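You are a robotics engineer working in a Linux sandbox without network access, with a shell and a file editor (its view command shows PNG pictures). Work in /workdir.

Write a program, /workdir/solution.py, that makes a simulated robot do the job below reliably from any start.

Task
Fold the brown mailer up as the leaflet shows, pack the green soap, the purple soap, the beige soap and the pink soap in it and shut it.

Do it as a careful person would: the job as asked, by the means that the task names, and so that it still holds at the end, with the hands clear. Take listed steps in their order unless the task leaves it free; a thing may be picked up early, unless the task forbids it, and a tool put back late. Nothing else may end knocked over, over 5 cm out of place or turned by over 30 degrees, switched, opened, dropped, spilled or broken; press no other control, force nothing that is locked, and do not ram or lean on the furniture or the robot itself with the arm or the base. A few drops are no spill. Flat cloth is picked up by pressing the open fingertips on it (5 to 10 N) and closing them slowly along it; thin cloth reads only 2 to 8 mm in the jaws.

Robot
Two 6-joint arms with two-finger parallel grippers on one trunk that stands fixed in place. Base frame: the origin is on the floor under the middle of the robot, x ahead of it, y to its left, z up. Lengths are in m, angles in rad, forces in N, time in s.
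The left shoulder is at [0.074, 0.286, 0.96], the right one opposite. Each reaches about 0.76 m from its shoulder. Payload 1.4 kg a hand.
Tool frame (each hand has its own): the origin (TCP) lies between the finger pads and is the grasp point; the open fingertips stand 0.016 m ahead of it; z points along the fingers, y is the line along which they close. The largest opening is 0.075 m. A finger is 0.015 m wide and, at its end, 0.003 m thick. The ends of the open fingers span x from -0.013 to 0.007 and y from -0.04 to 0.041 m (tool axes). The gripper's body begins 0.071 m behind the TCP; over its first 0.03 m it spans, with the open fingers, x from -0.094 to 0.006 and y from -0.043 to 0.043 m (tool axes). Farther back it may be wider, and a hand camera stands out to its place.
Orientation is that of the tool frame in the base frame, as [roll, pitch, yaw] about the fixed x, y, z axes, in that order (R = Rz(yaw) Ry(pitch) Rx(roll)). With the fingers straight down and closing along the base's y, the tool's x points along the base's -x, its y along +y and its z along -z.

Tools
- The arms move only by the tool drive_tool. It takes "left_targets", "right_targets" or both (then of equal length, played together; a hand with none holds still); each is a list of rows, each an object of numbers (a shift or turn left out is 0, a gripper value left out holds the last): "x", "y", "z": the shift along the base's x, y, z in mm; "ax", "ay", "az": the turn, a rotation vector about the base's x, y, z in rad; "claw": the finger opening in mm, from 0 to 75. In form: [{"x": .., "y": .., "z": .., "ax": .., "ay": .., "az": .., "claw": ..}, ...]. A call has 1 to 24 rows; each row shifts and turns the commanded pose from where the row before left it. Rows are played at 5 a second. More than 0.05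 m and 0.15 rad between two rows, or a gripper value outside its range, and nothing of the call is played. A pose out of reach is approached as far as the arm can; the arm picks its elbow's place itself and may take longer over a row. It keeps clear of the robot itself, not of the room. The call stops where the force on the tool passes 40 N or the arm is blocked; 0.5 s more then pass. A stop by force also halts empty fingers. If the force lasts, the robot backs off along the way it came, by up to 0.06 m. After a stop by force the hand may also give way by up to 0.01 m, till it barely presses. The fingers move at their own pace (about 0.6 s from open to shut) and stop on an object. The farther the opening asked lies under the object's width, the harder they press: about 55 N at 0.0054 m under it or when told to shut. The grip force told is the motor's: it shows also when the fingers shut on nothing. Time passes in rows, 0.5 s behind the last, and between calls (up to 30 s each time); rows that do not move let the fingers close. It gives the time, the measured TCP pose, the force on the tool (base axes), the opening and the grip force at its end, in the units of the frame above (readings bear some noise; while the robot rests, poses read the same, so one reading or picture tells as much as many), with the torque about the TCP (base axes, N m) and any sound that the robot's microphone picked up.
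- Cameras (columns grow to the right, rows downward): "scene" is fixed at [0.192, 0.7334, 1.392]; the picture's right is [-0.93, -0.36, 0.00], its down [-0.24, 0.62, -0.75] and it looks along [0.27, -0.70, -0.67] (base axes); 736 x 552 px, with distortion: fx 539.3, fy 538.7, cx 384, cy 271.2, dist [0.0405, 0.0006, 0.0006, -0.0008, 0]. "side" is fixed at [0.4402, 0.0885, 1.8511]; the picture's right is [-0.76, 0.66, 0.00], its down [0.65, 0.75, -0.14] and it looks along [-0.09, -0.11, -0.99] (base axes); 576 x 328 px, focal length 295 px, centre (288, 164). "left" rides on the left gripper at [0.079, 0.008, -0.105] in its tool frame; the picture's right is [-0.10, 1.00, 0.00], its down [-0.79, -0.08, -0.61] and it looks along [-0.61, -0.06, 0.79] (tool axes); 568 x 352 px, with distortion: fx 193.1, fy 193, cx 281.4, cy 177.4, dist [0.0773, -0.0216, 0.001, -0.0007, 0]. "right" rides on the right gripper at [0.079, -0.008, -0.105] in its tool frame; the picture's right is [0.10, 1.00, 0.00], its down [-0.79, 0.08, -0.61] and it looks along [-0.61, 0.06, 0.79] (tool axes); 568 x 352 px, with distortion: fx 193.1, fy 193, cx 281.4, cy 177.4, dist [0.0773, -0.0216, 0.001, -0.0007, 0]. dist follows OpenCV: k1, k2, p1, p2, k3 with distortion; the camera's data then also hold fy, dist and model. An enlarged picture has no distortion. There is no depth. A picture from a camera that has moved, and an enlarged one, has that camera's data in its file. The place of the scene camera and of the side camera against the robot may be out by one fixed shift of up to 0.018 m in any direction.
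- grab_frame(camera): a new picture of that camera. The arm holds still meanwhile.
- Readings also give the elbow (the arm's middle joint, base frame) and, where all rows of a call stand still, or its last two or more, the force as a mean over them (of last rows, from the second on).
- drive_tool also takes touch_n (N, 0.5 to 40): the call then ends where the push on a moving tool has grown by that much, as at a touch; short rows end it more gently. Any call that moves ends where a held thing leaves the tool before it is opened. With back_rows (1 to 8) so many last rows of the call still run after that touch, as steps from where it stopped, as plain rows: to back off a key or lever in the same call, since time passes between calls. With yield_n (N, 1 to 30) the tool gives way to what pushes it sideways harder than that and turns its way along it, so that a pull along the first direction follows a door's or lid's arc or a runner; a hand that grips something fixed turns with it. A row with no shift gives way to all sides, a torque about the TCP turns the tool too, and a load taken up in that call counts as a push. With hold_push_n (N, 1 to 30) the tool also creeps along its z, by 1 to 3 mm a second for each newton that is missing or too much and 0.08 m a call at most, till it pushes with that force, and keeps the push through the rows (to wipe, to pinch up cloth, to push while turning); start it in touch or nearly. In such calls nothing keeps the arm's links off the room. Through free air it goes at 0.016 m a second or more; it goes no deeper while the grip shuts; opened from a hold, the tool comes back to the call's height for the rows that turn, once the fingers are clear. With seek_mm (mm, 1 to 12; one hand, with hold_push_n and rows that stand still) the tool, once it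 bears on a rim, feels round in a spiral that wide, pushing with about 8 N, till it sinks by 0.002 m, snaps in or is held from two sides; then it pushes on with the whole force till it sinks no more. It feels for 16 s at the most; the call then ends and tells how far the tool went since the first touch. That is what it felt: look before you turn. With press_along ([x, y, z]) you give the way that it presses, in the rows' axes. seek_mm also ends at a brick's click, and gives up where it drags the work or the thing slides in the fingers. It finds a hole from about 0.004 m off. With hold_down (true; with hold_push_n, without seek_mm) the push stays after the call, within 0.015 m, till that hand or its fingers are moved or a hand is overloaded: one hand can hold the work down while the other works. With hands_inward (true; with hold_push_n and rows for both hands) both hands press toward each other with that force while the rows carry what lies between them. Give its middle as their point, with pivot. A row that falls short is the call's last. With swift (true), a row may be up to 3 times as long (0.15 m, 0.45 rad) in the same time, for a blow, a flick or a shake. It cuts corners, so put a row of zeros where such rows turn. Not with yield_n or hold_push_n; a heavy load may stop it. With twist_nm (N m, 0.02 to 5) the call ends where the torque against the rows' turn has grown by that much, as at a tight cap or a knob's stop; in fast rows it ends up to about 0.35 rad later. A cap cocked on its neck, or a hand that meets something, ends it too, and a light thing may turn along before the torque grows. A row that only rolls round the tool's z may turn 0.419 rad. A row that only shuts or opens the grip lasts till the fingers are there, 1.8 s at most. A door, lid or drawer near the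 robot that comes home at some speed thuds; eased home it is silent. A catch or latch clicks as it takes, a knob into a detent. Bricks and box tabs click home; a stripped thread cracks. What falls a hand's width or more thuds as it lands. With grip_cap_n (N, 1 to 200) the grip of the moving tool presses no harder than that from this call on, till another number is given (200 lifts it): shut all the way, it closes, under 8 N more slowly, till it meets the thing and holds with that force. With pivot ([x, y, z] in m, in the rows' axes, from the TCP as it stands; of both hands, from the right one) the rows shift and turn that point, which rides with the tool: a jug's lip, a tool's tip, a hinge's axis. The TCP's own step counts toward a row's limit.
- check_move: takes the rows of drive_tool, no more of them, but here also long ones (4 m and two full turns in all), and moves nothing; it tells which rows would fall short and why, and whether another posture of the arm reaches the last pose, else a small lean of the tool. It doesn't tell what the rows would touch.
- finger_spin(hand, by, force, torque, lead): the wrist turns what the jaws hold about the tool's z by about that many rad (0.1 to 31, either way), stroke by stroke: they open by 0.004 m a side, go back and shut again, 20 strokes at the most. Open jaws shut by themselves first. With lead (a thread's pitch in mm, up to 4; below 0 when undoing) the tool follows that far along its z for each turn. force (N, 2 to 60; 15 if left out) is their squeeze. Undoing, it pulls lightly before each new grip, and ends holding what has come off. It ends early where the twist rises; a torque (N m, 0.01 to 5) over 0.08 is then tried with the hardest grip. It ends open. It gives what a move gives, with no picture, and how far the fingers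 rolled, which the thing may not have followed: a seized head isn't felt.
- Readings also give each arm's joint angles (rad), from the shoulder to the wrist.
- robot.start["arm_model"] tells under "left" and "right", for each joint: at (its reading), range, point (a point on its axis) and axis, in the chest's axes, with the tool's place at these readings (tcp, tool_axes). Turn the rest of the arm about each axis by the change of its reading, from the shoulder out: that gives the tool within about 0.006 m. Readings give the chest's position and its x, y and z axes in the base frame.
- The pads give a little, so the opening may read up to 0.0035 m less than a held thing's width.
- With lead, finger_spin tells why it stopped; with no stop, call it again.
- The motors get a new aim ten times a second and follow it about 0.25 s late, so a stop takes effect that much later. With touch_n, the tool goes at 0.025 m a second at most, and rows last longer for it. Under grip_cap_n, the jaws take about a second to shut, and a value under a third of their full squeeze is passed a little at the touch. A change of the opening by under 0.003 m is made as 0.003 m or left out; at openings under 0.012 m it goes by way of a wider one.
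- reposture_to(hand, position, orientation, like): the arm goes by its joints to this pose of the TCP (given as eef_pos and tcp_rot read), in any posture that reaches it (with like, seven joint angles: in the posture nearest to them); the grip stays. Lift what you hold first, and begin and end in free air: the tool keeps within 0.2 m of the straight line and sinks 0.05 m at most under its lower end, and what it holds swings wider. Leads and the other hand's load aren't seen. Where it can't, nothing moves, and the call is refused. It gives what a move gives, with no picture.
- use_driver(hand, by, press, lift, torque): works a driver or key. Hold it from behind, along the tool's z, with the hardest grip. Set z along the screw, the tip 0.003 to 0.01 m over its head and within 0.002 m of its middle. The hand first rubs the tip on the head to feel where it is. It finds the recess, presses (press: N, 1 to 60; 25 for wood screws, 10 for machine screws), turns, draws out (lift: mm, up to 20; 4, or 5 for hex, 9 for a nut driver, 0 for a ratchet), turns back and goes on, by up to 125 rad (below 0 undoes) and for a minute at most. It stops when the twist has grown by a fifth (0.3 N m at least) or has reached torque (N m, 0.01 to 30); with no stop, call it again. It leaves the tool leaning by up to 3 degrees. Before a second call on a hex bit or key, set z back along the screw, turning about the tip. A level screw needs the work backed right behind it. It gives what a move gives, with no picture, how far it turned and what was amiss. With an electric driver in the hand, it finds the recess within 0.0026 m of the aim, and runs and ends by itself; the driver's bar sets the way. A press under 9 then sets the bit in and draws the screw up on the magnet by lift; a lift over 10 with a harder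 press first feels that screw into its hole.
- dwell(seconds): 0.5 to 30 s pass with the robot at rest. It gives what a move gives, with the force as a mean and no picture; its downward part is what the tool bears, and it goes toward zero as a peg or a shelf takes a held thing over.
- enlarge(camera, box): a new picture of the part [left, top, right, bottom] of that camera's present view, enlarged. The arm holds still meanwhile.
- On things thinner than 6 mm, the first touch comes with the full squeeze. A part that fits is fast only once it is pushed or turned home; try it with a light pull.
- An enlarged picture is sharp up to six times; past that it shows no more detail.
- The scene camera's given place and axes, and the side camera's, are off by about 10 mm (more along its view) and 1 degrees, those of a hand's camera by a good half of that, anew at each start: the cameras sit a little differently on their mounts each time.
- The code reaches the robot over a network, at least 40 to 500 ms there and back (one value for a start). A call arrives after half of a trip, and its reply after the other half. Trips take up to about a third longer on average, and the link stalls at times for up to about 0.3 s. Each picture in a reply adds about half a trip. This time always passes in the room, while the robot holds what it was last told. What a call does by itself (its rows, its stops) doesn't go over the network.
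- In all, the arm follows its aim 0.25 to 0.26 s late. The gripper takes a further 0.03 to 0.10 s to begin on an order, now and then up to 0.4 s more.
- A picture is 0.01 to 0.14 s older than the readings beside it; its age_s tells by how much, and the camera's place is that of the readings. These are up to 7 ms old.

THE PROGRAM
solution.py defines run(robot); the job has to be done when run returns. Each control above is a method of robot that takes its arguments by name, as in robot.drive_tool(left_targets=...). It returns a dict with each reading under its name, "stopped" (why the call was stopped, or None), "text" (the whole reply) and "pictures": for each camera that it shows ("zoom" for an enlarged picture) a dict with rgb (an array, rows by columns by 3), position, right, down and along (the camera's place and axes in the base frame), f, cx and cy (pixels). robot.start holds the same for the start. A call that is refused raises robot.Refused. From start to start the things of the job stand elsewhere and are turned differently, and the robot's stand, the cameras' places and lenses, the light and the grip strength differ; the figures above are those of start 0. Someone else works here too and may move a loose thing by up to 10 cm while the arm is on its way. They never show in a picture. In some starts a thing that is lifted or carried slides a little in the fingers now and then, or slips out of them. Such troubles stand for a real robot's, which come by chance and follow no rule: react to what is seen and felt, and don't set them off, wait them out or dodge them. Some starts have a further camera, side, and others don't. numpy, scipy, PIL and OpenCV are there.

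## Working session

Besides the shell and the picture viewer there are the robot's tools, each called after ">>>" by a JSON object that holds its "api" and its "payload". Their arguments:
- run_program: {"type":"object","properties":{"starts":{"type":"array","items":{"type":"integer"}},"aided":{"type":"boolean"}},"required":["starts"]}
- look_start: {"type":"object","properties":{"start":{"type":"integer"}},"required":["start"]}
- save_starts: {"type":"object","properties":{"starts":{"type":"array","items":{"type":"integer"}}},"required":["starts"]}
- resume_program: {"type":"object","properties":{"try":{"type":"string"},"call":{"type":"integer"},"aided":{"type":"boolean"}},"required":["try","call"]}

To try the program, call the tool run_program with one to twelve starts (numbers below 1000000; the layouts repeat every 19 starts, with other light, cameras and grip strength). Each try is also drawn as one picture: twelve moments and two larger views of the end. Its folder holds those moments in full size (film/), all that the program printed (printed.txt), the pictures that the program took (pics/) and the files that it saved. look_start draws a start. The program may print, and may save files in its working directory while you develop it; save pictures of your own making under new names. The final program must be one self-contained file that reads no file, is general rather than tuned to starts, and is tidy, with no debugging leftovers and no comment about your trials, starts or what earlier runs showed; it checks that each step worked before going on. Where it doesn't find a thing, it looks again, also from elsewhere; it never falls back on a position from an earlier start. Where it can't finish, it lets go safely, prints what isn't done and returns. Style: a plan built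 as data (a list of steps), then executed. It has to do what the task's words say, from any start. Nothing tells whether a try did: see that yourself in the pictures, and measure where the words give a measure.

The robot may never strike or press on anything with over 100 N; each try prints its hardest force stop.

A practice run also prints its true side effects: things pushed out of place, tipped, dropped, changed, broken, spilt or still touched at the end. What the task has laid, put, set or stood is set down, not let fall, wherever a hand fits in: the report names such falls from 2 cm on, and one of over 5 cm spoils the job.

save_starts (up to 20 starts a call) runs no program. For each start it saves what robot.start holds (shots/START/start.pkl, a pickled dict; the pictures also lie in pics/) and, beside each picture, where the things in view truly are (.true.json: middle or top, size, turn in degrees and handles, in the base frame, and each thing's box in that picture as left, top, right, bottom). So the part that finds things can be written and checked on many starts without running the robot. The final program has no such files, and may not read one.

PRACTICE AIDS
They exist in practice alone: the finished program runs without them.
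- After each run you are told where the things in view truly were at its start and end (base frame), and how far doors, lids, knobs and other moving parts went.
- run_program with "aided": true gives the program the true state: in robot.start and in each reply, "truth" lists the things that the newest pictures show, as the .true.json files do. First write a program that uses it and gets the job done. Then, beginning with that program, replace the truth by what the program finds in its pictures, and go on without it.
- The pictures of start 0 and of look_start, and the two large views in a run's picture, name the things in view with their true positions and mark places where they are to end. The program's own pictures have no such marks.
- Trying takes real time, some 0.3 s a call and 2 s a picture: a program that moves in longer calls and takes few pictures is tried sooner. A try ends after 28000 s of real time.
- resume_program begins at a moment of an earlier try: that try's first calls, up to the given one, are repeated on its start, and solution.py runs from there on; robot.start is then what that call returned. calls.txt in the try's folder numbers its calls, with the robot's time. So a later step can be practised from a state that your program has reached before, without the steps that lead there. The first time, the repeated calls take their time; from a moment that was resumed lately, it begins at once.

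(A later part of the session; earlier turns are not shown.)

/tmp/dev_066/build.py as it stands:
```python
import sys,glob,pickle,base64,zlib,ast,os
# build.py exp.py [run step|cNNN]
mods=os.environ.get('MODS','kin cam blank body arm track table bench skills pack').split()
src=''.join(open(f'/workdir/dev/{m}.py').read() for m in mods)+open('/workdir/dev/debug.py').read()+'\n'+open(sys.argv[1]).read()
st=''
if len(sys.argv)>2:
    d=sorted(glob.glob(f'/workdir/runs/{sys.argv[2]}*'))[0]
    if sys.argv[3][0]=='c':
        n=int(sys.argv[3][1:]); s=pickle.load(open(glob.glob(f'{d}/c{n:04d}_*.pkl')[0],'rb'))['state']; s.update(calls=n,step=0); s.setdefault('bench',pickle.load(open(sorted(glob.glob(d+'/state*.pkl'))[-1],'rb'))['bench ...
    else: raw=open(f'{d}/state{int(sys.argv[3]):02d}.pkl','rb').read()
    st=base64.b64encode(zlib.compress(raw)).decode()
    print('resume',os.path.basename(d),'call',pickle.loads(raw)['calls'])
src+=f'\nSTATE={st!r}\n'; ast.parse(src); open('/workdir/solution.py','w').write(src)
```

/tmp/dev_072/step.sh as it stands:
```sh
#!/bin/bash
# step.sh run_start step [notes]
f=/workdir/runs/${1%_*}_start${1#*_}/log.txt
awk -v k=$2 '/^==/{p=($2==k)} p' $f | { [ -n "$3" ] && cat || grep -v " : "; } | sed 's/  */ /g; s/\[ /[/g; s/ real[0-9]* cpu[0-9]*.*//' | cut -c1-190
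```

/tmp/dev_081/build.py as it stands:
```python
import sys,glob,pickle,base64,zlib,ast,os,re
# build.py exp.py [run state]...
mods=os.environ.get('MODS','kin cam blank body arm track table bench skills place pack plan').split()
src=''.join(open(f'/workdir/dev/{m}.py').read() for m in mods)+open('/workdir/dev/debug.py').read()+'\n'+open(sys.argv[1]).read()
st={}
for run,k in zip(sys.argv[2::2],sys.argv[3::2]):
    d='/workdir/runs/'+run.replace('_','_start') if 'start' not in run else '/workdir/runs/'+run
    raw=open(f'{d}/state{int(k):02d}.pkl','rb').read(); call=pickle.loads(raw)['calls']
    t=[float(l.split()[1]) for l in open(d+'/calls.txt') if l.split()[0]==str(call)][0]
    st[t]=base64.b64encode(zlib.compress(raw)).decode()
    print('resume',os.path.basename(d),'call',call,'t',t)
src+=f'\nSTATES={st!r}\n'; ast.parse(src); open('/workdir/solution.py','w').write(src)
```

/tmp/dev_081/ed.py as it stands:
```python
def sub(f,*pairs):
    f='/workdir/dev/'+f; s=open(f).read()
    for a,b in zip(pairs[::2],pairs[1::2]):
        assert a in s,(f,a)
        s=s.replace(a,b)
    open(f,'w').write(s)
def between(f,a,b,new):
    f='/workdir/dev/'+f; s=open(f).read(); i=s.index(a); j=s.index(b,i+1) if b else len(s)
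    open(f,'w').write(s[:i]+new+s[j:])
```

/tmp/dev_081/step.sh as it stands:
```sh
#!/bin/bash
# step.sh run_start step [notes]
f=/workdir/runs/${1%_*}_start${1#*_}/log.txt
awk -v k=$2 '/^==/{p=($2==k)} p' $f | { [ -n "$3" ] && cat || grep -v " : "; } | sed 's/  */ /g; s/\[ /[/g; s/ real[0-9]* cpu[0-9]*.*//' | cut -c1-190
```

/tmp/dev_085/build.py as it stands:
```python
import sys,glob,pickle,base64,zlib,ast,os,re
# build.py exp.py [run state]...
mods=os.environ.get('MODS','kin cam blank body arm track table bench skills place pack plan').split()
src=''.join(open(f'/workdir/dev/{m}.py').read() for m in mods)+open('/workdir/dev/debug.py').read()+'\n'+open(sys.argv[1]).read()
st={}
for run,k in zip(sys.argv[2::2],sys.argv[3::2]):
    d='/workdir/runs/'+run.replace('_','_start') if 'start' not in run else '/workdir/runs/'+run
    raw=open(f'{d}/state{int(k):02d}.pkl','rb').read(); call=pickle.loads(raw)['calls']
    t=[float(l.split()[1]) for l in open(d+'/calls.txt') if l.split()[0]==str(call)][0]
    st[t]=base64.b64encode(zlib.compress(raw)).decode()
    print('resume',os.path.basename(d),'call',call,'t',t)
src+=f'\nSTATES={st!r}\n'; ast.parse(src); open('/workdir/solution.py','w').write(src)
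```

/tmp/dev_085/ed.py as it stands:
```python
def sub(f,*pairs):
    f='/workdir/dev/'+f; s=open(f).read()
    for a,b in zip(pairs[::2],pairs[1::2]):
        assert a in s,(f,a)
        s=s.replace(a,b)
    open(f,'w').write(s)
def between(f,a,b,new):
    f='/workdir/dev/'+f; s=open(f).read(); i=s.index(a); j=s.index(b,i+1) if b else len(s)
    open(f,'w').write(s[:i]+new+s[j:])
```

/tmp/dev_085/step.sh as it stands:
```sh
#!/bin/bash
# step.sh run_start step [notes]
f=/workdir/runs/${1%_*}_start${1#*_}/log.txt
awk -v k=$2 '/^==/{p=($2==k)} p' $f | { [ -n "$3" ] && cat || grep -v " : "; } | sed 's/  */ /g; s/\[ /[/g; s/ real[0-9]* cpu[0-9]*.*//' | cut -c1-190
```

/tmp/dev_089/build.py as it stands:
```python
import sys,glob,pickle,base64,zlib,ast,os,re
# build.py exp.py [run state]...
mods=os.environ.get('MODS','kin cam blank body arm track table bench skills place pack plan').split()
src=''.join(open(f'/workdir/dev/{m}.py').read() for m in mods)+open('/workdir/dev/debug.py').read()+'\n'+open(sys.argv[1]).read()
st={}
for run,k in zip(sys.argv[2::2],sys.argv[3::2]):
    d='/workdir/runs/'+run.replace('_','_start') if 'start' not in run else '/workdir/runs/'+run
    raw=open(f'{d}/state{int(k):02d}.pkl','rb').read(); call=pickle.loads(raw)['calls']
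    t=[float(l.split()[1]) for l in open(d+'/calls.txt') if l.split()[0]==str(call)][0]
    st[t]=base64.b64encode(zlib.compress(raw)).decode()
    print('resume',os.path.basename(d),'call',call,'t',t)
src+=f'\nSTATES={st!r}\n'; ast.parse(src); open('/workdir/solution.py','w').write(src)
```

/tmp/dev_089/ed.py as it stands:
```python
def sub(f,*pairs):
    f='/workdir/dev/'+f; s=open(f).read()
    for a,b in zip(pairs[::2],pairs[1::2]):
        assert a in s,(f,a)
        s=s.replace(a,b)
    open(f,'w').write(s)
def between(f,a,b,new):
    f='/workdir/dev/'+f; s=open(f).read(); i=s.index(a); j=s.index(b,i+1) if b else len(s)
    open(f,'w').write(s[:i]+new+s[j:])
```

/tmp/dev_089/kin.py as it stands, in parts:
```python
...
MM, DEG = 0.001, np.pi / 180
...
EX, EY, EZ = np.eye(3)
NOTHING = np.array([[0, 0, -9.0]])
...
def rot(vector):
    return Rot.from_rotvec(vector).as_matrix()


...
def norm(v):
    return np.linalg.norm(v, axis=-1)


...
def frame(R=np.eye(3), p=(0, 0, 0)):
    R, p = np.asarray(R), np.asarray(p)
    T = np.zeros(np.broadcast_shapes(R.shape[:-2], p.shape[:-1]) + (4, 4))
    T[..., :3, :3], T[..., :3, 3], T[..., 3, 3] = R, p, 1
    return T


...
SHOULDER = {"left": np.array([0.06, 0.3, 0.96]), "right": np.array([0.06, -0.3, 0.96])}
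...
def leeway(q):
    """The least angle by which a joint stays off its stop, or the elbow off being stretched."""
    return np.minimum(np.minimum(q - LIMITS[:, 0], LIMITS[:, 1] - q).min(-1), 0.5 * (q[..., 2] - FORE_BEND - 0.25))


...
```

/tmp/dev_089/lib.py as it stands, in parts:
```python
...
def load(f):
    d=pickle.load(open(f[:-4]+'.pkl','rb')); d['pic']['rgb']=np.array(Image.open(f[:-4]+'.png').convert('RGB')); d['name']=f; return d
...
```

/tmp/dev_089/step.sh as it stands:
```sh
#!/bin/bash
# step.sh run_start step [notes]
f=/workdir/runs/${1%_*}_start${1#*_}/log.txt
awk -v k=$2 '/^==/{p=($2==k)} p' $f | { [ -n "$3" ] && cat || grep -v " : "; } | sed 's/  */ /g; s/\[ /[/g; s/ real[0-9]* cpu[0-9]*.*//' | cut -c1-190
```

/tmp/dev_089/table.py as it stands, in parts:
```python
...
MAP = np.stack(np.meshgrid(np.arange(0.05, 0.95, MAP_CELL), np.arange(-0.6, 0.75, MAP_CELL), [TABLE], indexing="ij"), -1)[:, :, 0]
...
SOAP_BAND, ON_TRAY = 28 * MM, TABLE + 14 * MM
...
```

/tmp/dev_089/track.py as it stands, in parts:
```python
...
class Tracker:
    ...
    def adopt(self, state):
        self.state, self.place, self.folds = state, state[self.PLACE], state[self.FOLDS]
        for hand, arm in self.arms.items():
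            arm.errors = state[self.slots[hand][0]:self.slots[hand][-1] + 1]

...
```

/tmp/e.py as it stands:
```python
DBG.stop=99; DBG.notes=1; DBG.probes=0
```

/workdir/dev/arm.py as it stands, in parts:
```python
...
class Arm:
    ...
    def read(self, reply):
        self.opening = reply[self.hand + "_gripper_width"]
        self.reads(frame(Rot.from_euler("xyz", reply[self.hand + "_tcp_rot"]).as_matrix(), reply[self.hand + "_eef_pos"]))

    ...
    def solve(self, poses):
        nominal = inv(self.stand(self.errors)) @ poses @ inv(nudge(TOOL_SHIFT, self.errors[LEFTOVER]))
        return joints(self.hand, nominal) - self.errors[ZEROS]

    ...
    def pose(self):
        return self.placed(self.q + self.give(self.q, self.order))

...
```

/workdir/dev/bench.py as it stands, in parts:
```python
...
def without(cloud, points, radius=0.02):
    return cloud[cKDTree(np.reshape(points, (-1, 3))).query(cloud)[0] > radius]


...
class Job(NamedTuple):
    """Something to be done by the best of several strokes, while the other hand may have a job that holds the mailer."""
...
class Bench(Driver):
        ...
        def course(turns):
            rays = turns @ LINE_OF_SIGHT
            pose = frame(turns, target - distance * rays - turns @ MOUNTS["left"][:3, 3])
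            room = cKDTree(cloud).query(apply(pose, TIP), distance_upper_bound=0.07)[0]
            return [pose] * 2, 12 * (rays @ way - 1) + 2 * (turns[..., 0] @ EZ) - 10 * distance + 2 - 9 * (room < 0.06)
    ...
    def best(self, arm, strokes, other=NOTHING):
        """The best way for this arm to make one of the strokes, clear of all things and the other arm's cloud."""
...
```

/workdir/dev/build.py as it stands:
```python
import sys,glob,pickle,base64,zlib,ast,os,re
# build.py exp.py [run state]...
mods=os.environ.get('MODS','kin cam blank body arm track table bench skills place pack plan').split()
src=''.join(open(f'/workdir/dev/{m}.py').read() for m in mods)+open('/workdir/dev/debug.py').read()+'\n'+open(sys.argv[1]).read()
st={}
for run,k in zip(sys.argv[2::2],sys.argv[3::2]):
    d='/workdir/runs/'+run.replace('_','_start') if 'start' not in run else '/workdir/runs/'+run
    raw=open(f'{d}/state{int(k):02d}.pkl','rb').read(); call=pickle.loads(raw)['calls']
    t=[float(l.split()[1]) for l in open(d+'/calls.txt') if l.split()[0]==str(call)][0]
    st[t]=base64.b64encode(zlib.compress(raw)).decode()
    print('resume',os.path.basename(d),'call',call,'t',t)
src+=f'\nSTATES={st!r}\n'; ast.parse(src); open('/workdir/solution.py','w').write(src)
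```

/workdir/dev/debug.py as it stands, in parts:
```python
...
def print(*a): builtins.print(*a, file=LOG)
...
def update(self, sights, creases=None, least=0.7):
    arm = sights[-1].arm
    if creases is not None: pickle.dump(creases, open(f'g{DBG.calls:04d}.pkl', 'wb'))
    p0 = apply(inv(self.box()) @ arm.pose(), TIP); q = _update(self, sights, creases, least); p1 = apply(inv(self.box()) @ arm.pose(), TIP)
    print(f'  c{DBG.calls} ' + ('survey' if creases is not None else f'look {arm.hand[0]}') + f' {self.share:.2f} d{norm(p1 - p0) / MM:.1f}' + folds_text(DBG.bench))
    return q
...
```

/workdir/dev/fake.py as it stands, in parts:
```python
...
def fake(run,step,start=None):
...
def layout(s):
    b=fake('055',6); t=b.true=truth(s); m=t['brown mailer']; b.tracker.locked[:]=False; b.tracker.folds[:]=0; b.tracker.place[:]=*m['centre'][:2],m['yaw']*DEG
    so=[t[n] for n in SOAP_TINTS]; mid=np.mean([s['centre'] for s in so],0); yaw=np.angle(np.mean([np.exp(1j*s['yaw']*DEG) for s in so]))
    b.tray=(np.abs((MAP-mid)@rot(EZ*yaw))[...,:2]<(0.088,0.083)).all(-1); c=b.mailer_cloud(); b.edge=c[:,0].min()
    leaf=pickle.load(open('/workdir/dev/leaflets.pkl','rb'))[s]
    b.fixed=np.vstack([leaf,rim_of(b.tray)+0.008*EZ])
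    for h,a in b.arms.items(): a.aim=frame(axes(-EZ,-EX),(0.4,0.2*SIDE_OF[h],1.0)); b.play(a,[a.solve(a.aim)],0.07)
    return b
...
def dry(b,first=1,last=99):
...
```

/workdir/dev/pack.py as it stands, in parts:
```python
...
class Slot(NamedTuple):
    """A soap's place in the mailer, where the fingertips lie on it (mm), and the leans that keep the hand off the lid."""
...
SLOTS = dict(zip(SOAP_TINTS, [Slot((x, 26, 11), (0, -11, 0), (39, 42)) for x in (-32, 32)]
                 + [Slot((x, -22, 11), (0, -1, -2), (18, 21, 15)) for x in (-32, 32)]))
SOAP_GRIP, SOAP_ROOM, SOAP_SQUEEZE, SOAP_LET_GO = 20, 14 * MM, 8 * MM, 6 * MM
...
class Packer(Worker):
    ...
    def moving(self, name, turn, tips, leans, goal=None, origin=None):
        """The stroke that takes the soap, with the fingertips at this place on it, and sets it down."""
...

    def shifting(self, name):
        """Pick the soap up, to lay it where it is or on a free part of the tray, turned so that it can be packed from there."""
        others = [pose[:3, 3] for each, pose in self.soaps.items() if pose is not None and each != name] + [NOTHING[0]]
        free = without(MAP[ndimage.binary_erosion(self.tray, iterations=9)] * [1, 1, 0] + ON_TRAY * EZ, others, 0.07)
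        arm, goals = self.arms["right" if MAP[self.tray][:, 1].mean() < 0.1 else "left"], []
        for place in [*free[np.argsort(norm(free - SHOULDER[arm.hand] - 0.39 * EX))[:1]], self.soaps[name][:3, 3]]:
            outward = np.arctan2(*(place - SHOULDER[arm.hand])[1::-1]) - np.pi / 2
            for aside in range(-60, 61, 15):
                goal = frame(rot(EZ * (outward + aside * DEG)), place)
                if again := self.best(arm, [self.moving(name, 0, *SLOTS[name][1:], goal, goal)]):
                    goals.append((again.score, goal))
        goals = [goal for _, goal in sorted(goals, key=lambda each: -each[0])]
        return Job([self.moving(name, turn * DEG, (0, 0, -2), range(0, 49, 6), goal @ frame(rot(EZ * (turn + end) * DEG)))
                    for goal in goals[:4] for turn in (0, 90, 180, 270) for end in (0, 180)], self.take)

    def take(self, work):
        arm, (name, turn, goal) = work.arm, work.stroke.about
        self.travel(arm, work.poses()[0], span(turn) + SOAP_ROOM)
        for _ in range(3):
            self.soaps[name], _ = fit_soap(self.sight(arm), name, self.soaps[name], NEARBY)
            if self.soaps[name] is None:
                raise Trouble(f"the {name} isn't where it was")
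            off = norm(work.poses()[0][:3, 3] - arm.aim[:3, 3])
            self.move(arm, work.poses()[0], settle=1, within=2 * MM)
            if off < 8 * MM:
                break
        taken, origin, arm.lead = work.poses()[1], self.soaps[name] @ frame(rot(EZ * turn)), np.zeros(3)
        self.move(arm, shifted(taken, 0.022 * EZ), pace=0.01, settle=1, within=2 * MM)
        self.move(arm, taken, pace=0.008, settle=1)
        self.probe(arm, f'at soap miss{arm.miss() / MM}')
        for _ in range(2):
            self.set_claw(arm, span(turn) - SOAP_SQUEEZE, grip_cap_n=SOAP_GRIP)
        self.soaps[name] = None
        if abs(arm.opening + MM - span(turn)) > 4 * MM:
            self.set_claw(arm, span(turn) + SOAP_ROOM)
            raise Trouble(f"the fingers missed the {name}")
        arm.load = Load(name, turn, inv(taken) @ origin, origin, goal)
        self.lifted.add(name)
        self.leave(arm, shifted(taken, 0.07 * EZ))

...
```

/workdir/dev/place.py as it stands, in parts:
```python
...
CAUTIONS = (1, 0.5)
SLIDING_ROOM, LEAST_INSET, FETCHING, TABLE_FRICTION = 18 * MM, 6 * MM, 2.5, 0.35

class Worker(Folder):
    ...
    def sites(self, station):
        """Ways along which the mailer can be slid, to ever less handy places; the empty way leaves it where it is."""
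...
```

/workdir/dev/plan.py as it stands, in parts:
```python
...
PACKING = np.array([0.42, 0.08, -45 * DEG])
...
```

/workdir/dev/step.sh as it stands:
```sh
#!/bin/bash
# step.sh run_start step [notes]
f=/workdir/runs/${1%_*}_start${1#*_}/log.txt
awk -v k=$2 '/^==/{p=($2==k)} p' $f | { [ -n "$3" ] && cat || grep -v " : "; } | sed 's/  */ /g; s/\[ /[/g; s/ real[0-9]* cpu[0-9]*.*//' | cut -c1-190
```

```bash
cd /workdir; cat > /tmp/d13.py <<'E'
exec(open('/workdir/dev/fake.py').read())
s=pickle.load(open('/tmp/L13_17.pkl','rb'))
b=layout(13); b.__dict__.update(s['bench']); b.tracker.__dict__.update(s['tracker']); b.tracker.adopt(b.tracker.state)
for h,a in b.arms.items(): a.__dict__.update(s['arms'][h])
b.tracker.adopt(b.tracker.state)
b.soaps['beige soap']=frame(rot(EZ*-71*DEG),(0.575,-0.125,0.754))
here=b.tracker.place.copy()
for k,pl in enumerate(b.sites(PACKING)):
    b.tracker.place[:]=[here,*pl][-1]; o=f'{np.round(b.tracker.place*[100,100,1/DEG])}'
    for turn in (0,np.pi):
        st=b.moving('beige soap',turn,(0,-1,-2),(15,21,27)); poses=np.array(st.course(st.turns)[0]); a=b.arms['right']
        lw=leeway(a.solve(poses)); 
        if lw[:2].min(0).max()>0.07: o+=f' pick{np.round(lw[:2].min(0)*100)} put{np.round(lw[2:].min(0)*100)} top{np.round(lw[2]*100)}'
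    b.tracker.place[:]=here
    if k%2==0: print(o)
E
python3 /tmp/d13.py; sed -n 1,200p dev/kin.py | grep -n -A12 "def leeway"
```

```text
[ 48.  13. -56.] pick[-5. 20. 34.] put[-13. -13.   9.] top[-13. -13.   9.]
[ 46.  13. -76.] pick[-5. 20. 34.] put[-13. -13. -13.] top[-13. -13. -13.]
[ 48.  17. -66.] pick[-5. 20. 34.] put[-13. -13. -13.] top[-13. -13. -13.]
[ 52.  15. -46.] pick[-5. 20. 34.] put[-13. -13. -13.] top[-13. -13. -13.]
[ 44.  17. -86.] pick[-5. 20. 34.] put[-13. -13. -13.] top[-13. -13. -13.]
[ 48.  19. -26.] pick[-5. 20. 34.] put[-13. -13. -13.] top[-13. -13. -13.]
[48. 13.  4.] pick[-5. 20. 34.] put[-13. -13.   6.] top[-13. -13.   6.]
[ 48.  21. -46.] pick[-5. 20. 34.] put[-13. -13. -13.] top[-13. -13. -13.]
[ 48.  19. -86.] pick[-5. 20. 34.] put[-13. -13. -13.] top[-13. -13. -13.]
[52. 15. -6.] pick[-5. 20. 34.] put[-13. -13. -13.] top[-13. -13. -13.]
[48. 19. -6.] pick[-5. 20. 34.] put[-13. -13. -13.] top[-13. -13. -13.]
[  46.   17. -106.] pick[-5. 20. 34.] put[-13. -13. -13.] top[-13. -13. -13.]
[ 52.  19. -86.] pick[-5. 20. 34.] put[-13. -13. -13.] top[-13. -13. -13.]
[48. 11. 24.] pick[-5. 20. 34.] put[-13. -13. -13.] top[-13. -13. -13.]
[ 52.  21. -26.] pick[-5. 20. 34.] put[-13. -13. -13.] top[-13. -13. -13.]
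[ 56.  15. -16.] pick[-5. 20. 34.] put[-13. -13. -13.] top[-13. -13. -13.]
[52. 13. 14.] pick[-5. 20. 34.] put[-13. -13. -13.] top[-13. -13. -13.]
[ 52.  23. -46.] pick[-5. 20. 34.] put[-13. -13. -13.] top[-13. -13. -13.]
[ 48.  23. -86.] pick[-5. 20. 34.] put[-13. -13. -13.] top[-13. -13. -13.]
[ 56.  19. -26.] pick[-5. 20. 34.] put[-13. -13. -13.] top[-13. -13. -13.]
136:def leeway(q):
137-    """The least angle by which a joint stays off its stop, or the elbow off being stretched."""
138-    return np.minimum(np.minimum(q - LIMITS[:, 0], LIMITS[:, 1] - q).min(-1), 0.5 * (q[..., 2] - FORE_BEND - 0.25))
139-
140-
141-def chain(hand, q):
142-    """Tool poses for joint angles q, with a point on each joint's axis and those axes."""
143-    a1, a2, a3, a4, a5, a6 = np.moveaxis(np.asarray(q)[..., None], -2, 0)
144-    out, side = np.cos(a1) * EX + np.sin(a1) * EY, np.cos(a1) * EY - np.sin(a1) * EX
145-
146-    def way(angle):
147-        return np.sin(angle) * out + np.cos(angle) * EZ
148-    p1 = SHOULDER[hand] + 0 * out
```

```bash
cd /workdir; cat > /tmp/p2.py <<'E'
import sys; sys.path.insert(0,'/workdir/dev')
from ed import *
sub('pack.py','Slot((x, -22, 11), (0, -1, -2), (18, 21, 15))','Slot((x, -22, 11), (0, 2, -2), (15, 18, 21, 24, 27))')
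between('pack.py','    def shifting(self, name):','    def take(self','''    def handy(self, arm, name):
        """Poses in which this arm could take the soap for packing, where it lies or on a free part of the tray; the best come first."""
        others = [pose[:3, 3] for each, pose in self.soaps.items() if pose is not None and each != name] + [NOTHING[0]]
        free, goals = without(MAP[ndimage.binary_erosion(self.tray, iterations=9)] * [1, 1, 0] + ON_TRAY * EZ, others, 0.07), []
        for place in [*free[np.argsort(norm(free - SHOULDER[arm.hand] - 0.39 * EX))[:1]], self.soaps[name][:3, 3]]:
            outward = np.arctan2(*(place - SHOULDER[arm.hand])[1::-1]) - np.pi / 2
            for aside in range(-60, 61, 15):
                goal = frame(rot(EZ * (outward + aside * DEG)), place)
                if again := self.best(arm, [self.moving(name, 0, *SLOTS[name][1:], goal, goal)]):
                    goals.append((again.score, goal))
        return [goal for _, goal in sorted(goals, key=lambda each: -each[0])]

    def shifting(self, name):
        """Pick the soap up, to lay it handy for the nearer arm or, if that hasn't helped, for the other one."""
        first, second = sorted(self.arms.values(), key=lambda arm: norm(MAP[self.tray].mean(0) - SHOULDER[arm.hand]), reverse=name in self.lifted)
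        goals = self.handy(first, name) or self.handy(second, name)
        return Job([self.moving(name, turn * DEG, (0, 0, -2), range(0, 49, 6), goal @ frame(rot(EZ * (turn + end) * DEG)))
                    for goal in goals[:4] for turn in (0, 90, 180, 270) for end in (0, 180)], self.take)

''')
sub('place.py','18 * MM, 6 * MM, 2.5, 0.35','18 * MM, 5 * MM, 2.5, 0.35')
E
python3 /tmp/p2.py; cat > /tmp/d13.py <<'E'
exec(open('/workdir/dev/fake.py').read())
s=pickle.load(open('/tmp/L13_17.pkl','rb'))
for dx,dy in ((0,0),(0.008,0.008),(0.012,0.015)):
    b=layout(13); b.__dict__.update(copy.deepcopy(s['bench'])); b.tracker.__dict__.update(copy.deepcopy(s['tracker'])); b.tracker.adopt(b.tracker.state)
    for h,a in b.arms.items(): a.__dict__.update(copy.deepcopy(s['arms'][h]))
    b.tracker.adopt(b.tracker.state); b.tracker.place[:2]+=dx,dy; b.edge+=dx
    dry(b,17,19)
E
python3 /tmp/d13.py
```

```text
17tC(48,13,-36)t 18tt ok
17tC(49,14,-36)t 18tC(49,14,-56)t ok
17tttttttt FAILED packing the beige soap [ 49.4  14.4 -56. ]
```

```bash
cd /workdir; python3 - <<'E'
import sys; sys.path.insert(0,'/workdir/dev')
from ed import *
sub('pack.py','(0, 2, -2), (15, 18, 21, 24, 27))','(0, 8, -2), (18, 21, 24, 27, 30, 33))')
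E
sed -i 's/for dx,dy in .*/for dx,dy in ((0.012,0.015),(0.018,0.018),(0.005,0.018)):/' /tmp/d13.py; python3 /tmp/d13.py
```

```text
17t 18tt ok
17C(50,15,-36)t 18tC(50,13,-56)t ok
17t 18tt ok
```

```bash
cd /workdir; echo "DBG.stop=13; DBG.notes=1; DBG.probes=0" > /tmp/e.py; python3 dev/build.py /tmp/e.py 089_51 15
```

```text
resume 089_start51 call 562 t 1010.9
```

>>> {"api": "resume_program", "payload": {"try": "089_start51", "call": 562, "aided": true}}

```text
start 51: the program ran to its end; ended at 1338 s after 170 calls; force stops 0; side effects: none; picture: runs/090_start51/film.png
truly, at the start (base frame, m): brown mailer middle [0.482, 0.268, 0.741], turned -96.0 degrees; green soap middle [0.527, -0.05, 0.754], turned -55.0 degrees; brown mailer inside top [0.486, 0.268, 0.742], turned -96.0 degrees; purple soap middle [0.577, -0.11, 0.754], turned -52.0 degrees; beige soap middle [0.583, -0.004, 0.754], turned -49.0 degrees; pink soap middle [0.633, -0.064, 0.754], turned -46.0 degrees; brown mailer front wall middle [0.401, 0.277, 0.741], turned to 0.0 degrees (shut 90.0, open 0.0); brown mailer right front ear middle [0.39, 0.169, 0.741], turned to -0.0 degrees (shut 90.0, open 0.0); brown mailer right outer wall middle [0.47, 0.156, 0.741], turned to -0.0 degrees (shut 90.0, open 0.0); brown mailer left front ear middle [0.414, 0.385, 0.741], turned to -0.0 degrees (shut 90.0, open 0.0); brown mailer right wall top middle [0.467, 0.127, 0.741], turned to 0.0 degrees (shut 90.0, open 0.0); brown mailer right inner wall middle [0.463, 0.098, 0.741], turned to 0.0 degrees (shut 90.0, open 0.0); brown mailer left outer wall middle [0.495, 0.381, 0.741], turned to -0.0 degrees (shut 90.0, open 0.0); brown mailer back wall middle [0.565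, 0.259, 0.741], turned to -0.0 degrees (shut 90.0, open 0.0); brown mailer left wall top middle [0.498, 0.41, 0.741], turned to 0.0 degrees (shut 90.0, open 0.0); brown mailer right back ear middle [0.551, 0.151, 0.741], turned to 0.0 degrees (shut 90.0, open 0.0)
truly, at the end (base frame, m): brown mailer middle [0.472, 0.144, 0.741], turned -70.0 degrees; green soap middle [0.527, -0.05, 0.754], turned -55.0 degrees; brown mailer inside top [0.475, 0.145, 0.742], turned -70.0 degrees; purple soap middle [0.577, -0.11, 0.754], turned -52.0 degrees; beige soap middle [0.583, -0.004, 0.754], turned -49.0 degrees; pink soap middle [0.633, -0.064, 0.754], turned -46.0 degrees; brown mailer left lid wing middle [0.495, 0.255, 0.85], turned to 0.1 degrees (shut 90.0, open 0.0); brown mailer tuck flap middle [0.532, 0.166, 0.926], turned to -0.0 degrees (shut 90.0, open 0.0); brown mailer left inner wall middle [0.423, 0.278, 0.804], turned to -0.0 degrees (shut 90.0, open 0.0); brown mailer right lid wing middle [0.561, 0.074, 0.85], turned to 0.1 degrees (shut 90.0, open 0.0); brown mailer left wall top middle [0.429, 0.26, 0.783], turned to -0.0 degrees (shut 90.0, open 0.0); brown mailer lid middle [0.528, 0.164, 0.849], turned to -1.4 degrees (shut 90.0, open 0.0); brown mailer right wall top middle [0.5, 0.064, 0.794], turned to 85.3 degrees (shut 90.0, open 0.0); brown mailer left outer wall middle [0.436, 0.242, 0.761], turned to 48.2 degrees (shut 90.0, open 0.0); brown mailer left back ear middle [0.473, 0.235, 0.767], turned to 87.2 degrees (shut 90.0, open 0.0); brown mailer left front ear middle [0.412, 0.213, 0.767], turned to 88.2 degrees (shut 90.0, open 0.0)
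truly, parts that move: brown mailer front wall turns from 90 (shut) to 0 (open) degrees: 0 at the start, 0 to 147.3 on the way, 87.7 at the end; brown mailer right front ear turns from 90 (shut) to 0 (open) degrees: -0 at the start, -27.7 to 151.6 on the way, 89.5 at the end; brown mailer right outer wall turns from 90 (shut) to 0 (open) degrees: -0 at the start, -0 to 90.5 on the way, 89.5 at the end; brown mailer left front ear turns from 90 (shut) to 0 (open) degrees: -0 at the start, -27.7 to 149.2 on the way, 88.2 at the end; brown mailer right wall top turns from 90 (shut) to 0 (open) degrees: 0 at the start, 0 to 101.4 on the way, 85.3 at the end; brown mailer right inner wall turns from 90 (shut) to 0 (open) degrees: 0 at the start, 0 to 98.4 on the way, 93.9 at the end; brown mailer left outer wall turns from 90 (shut) to 0 (open) degrees: -0 at the start, -0 to 89.3 on the way, 48.2 at the end; brown mailer back wall turns from 90 (shut) to 0 (open) degrees: -0 at the start, -0.2 to 89.5 on the way, 88.7 at the end
OK t1338 real679  10u 11ci!ci 12r
```

```bash
cd /workdir; for k in 10 11 12; do dev/step.sh 090_51 $k; done | cut -c1-170
```

```text
== 10 s0 c562 t0
 c562 upright at[429 196 -92] l s3.1 z[0 3 -10] x[10 0 0] 
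 c564 look l 0.86 d0.9 fw=72(71) bw=36 lid=-3 rbe=87(86) rfe=92(89) row=49 lbe=88 lfe=90(88) low=50(50) M(437,198,0,-92,0)
 c575 . twisted tip[-29.4 -55.4 27.9] w1.9 g55 F[-1 -1 -4] fw=93(92)
 c582 survey 0.92 d1.7 fw=89
== 11 s1 c582 t1068
 c582 carry at[429 197 -92] l s3.1 z[0 0 -10] x[10 0 0] 
 c584 look l 0.91 d1.4
 c590 . carried miss[0.9 -0. -0.1] tip[9. -54.6 28.7] w1.9 g55 F[3 0 -6] M(437,160,0,-93,0)
 c597 survey 0.90 d0.4
 c597 ironing at[430 157 -93] r s-0.2 z[-5 2 -8] x[-8 -4 4] | hold l s1.5 z[0 0 -10] x[0 -10 0]
 c600 look l 0.87 d1.3
 c610 . twisted tip[-84.2 34.3 31.9] w1.6 g55 F[-1 -7 -3] bw=90(89) lbe=89(92) M(443,163,0,-95,0)
 c613 survey 0.97 d4.7
creasing the top of the right wall: the mailer has slid away under the hand
 c621 survey 0.92 d4.8 bw=47 lbe=89(87) M(446,161,0,-95,0)
== 11 s2 c621 t1137
 c621 carry at[438 159 -95] l s2.9 z[0 0 -10] x[-10 0 0] 
 c625 look l 0.75 d1.2
 c635 . carried miss[1.8 -2.8 1.3] tip[75.1 -10.9 30.1] w2.2 g56 F[-1 -2 -10] bw=47(40) M(469,142,0,-65,0)
 c643 survey 0.88 d5.0 bw=41
 c643 ironing at[461 140 -66] r s0.3 z[-4 2 -9] x[-9 1 4] | hold l s1.6 z[0 1 -10] x[0 -10 -1]
 c645 look l 0.95 d0.9
 c655 . twisted tip[-83.3 30.8 30.7] w1.6 g55 F[1 7 -18] bw=90(89) lbe=88(90)
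 c658 survey 0.85 d2.7
 c660 look r 0.91 d1.0
 c662 . iron [0.6 -0.1 0. ] tip[170.8 8.8 65.5] w0.0 g42 F[-1 2 -4] row=53(48) rwtT=60(1) riw=13(0)
 c663 . iron [0.7 -0.1 0. ] tip[131.9 7.8 76.9] w0.0 g42 F[-1 1 2] row=53(64)
 c664 . iron [0.7 0. 0. ] tip[107.1 6. 86.8] w0.0 g42 F[-2 2 0] row=53(80)
 c665 . iron [0.8 0. 0. ] tip[82.7 8.9 86.6] w0.0 g42 F[-3 3 -1] rbe=87(90) row=53(90) rwtT=60(8) riw=13(7)
 c666 . iron [0.9 0. 0. ] tip[64.1 8.2 75.8] w0.0 g42 F[-3 1 -3] rwtT=60(33) riw=13(13)
 c667 . iron [1. 0.1 0. ] tip[54.9 8.8 70.1] w0.0 g42 F[-4 2 -4] rwtT=60(54)
 c668 . iron [1. -0. -0.] tip[43.3 4. 54.2] w0.0 g43 F[-2 1 -4] rwtT=60(88) riw=13(6)
 c669 . press [-1.2 2.8 -12. ] tip[43.4 3. 52.5] w0.0 g42 F[0 -1 -12] rwtT=60(91)
 c670 . press [-1.5 3.7 -17. ] tip[43.2 3.6 51.5] w0.0 g42 F[-1 -1 -16] riw=13(4)
 c671 . press [-1.9 4.6 -21. ] tip[43.3 2.8 50.2] w0.0 g42 F[-2 -1 -16]
 c672 . ironed tip[42.9 2.7 49.9] w0.0 g42 F[-1 -1 -16] M(471,144,0,-68,0)
 c682 survey 0.85 d2.2 bw=48 rbe=85(86) row=51(51) rwtT=48(55) riw=11(2) lbe=87(87) M(474,144,0,-67,0)
== 12 s3 c682 t1256
 c682 rolling at[467 142 -68] r s3.0 z[-5 6 -6] x[-4 -8 -5] | hold l s1.9 z[0 2 -10] x[0 -10 -2]
 c685 look l 0.96 d0.7
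 c695 . twisted tip[-83.8 33.5 33.2] w1.6 g55 F[1 2 -12] bw=90(89) lbe=87(90)
 c698 survey 0.98 d5.5
 c700 look r 0.85 d1.3
 c703 . roll [-0.3 -0.5 -0. ] tip[148.4 6.9 49.7] w50.5 g0 F[-2 3 -2] riw=56(2)
 c704 . roll [-0.3 -0.5 -0. ] tip[102.8 5.2 57.5] w47.5 g0 F[-1 1 1] row=52(77) rwtT=48(59)
 c705 . roll [-0.4 -0.5 -0. ] tip[73.2 6. 63. ] w44.6 g0 F[-4 4 -5] rbe=85(90) row=52(90) rwtT=48(56)
 c706 . roll [-0.5 -0.4 -0. ] tip[70. 10.1 49.4] w37.5 g0 F[-2 3 -6] rwtT=48(88) riw=56(5) M(472,147,0,-69,0)
 c707 . roll [-0.5 -0.5 -0. ] tip[67.3 9.9 39.1] w37.5 g1 F[1 0 -3] rwtT=48(101) riw=56(17)
 c708 . roll [-0.5 -0.6 -0. ] tip[70.6 6.8 27.4] w30.8 g0 F[-1 4 -8] riw=56(39)
 c709 . roll [-0.6 -0.8 -0. ] tip[75.5 5. 11.4] w23.8 g2 F[2 5 -9] riw=56(60)
 !! c710 stopped: stopped in row 5 (right hand): the held thing left the tool; the commanded pose is now the measured one
 [('l', array([466.8, 231.9, 776.5]), [0.0, 0.2, 1.5]), ('r', array([499.1, 68.5, 758.9]), [-0.1, 0.1, 0.3])]
 c715 . squeezed tip[81.1 4.2 20.2] w7.3 g39 F[1 -5 8] rwtT=48(82) riw=56(98) M(469,146,0,-70,0)
 c720 . eased tip[83.4 4.7 19.3] w16.2 g0 F[0 0 0]
 !! c721 heard: click, click
 c721 . dragged tip[89.6 0.1 4.9] w16.7 g2 F[3 3 -8] rwtT=48(85) riw=56(95)
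 c725 survey 0.93 d2.7 rbe=90 row=90 rwtT=83 riw=96
 c732 survey 0.93 d0.9 lbe=89(87) M(472,144,0,-70,0)
```

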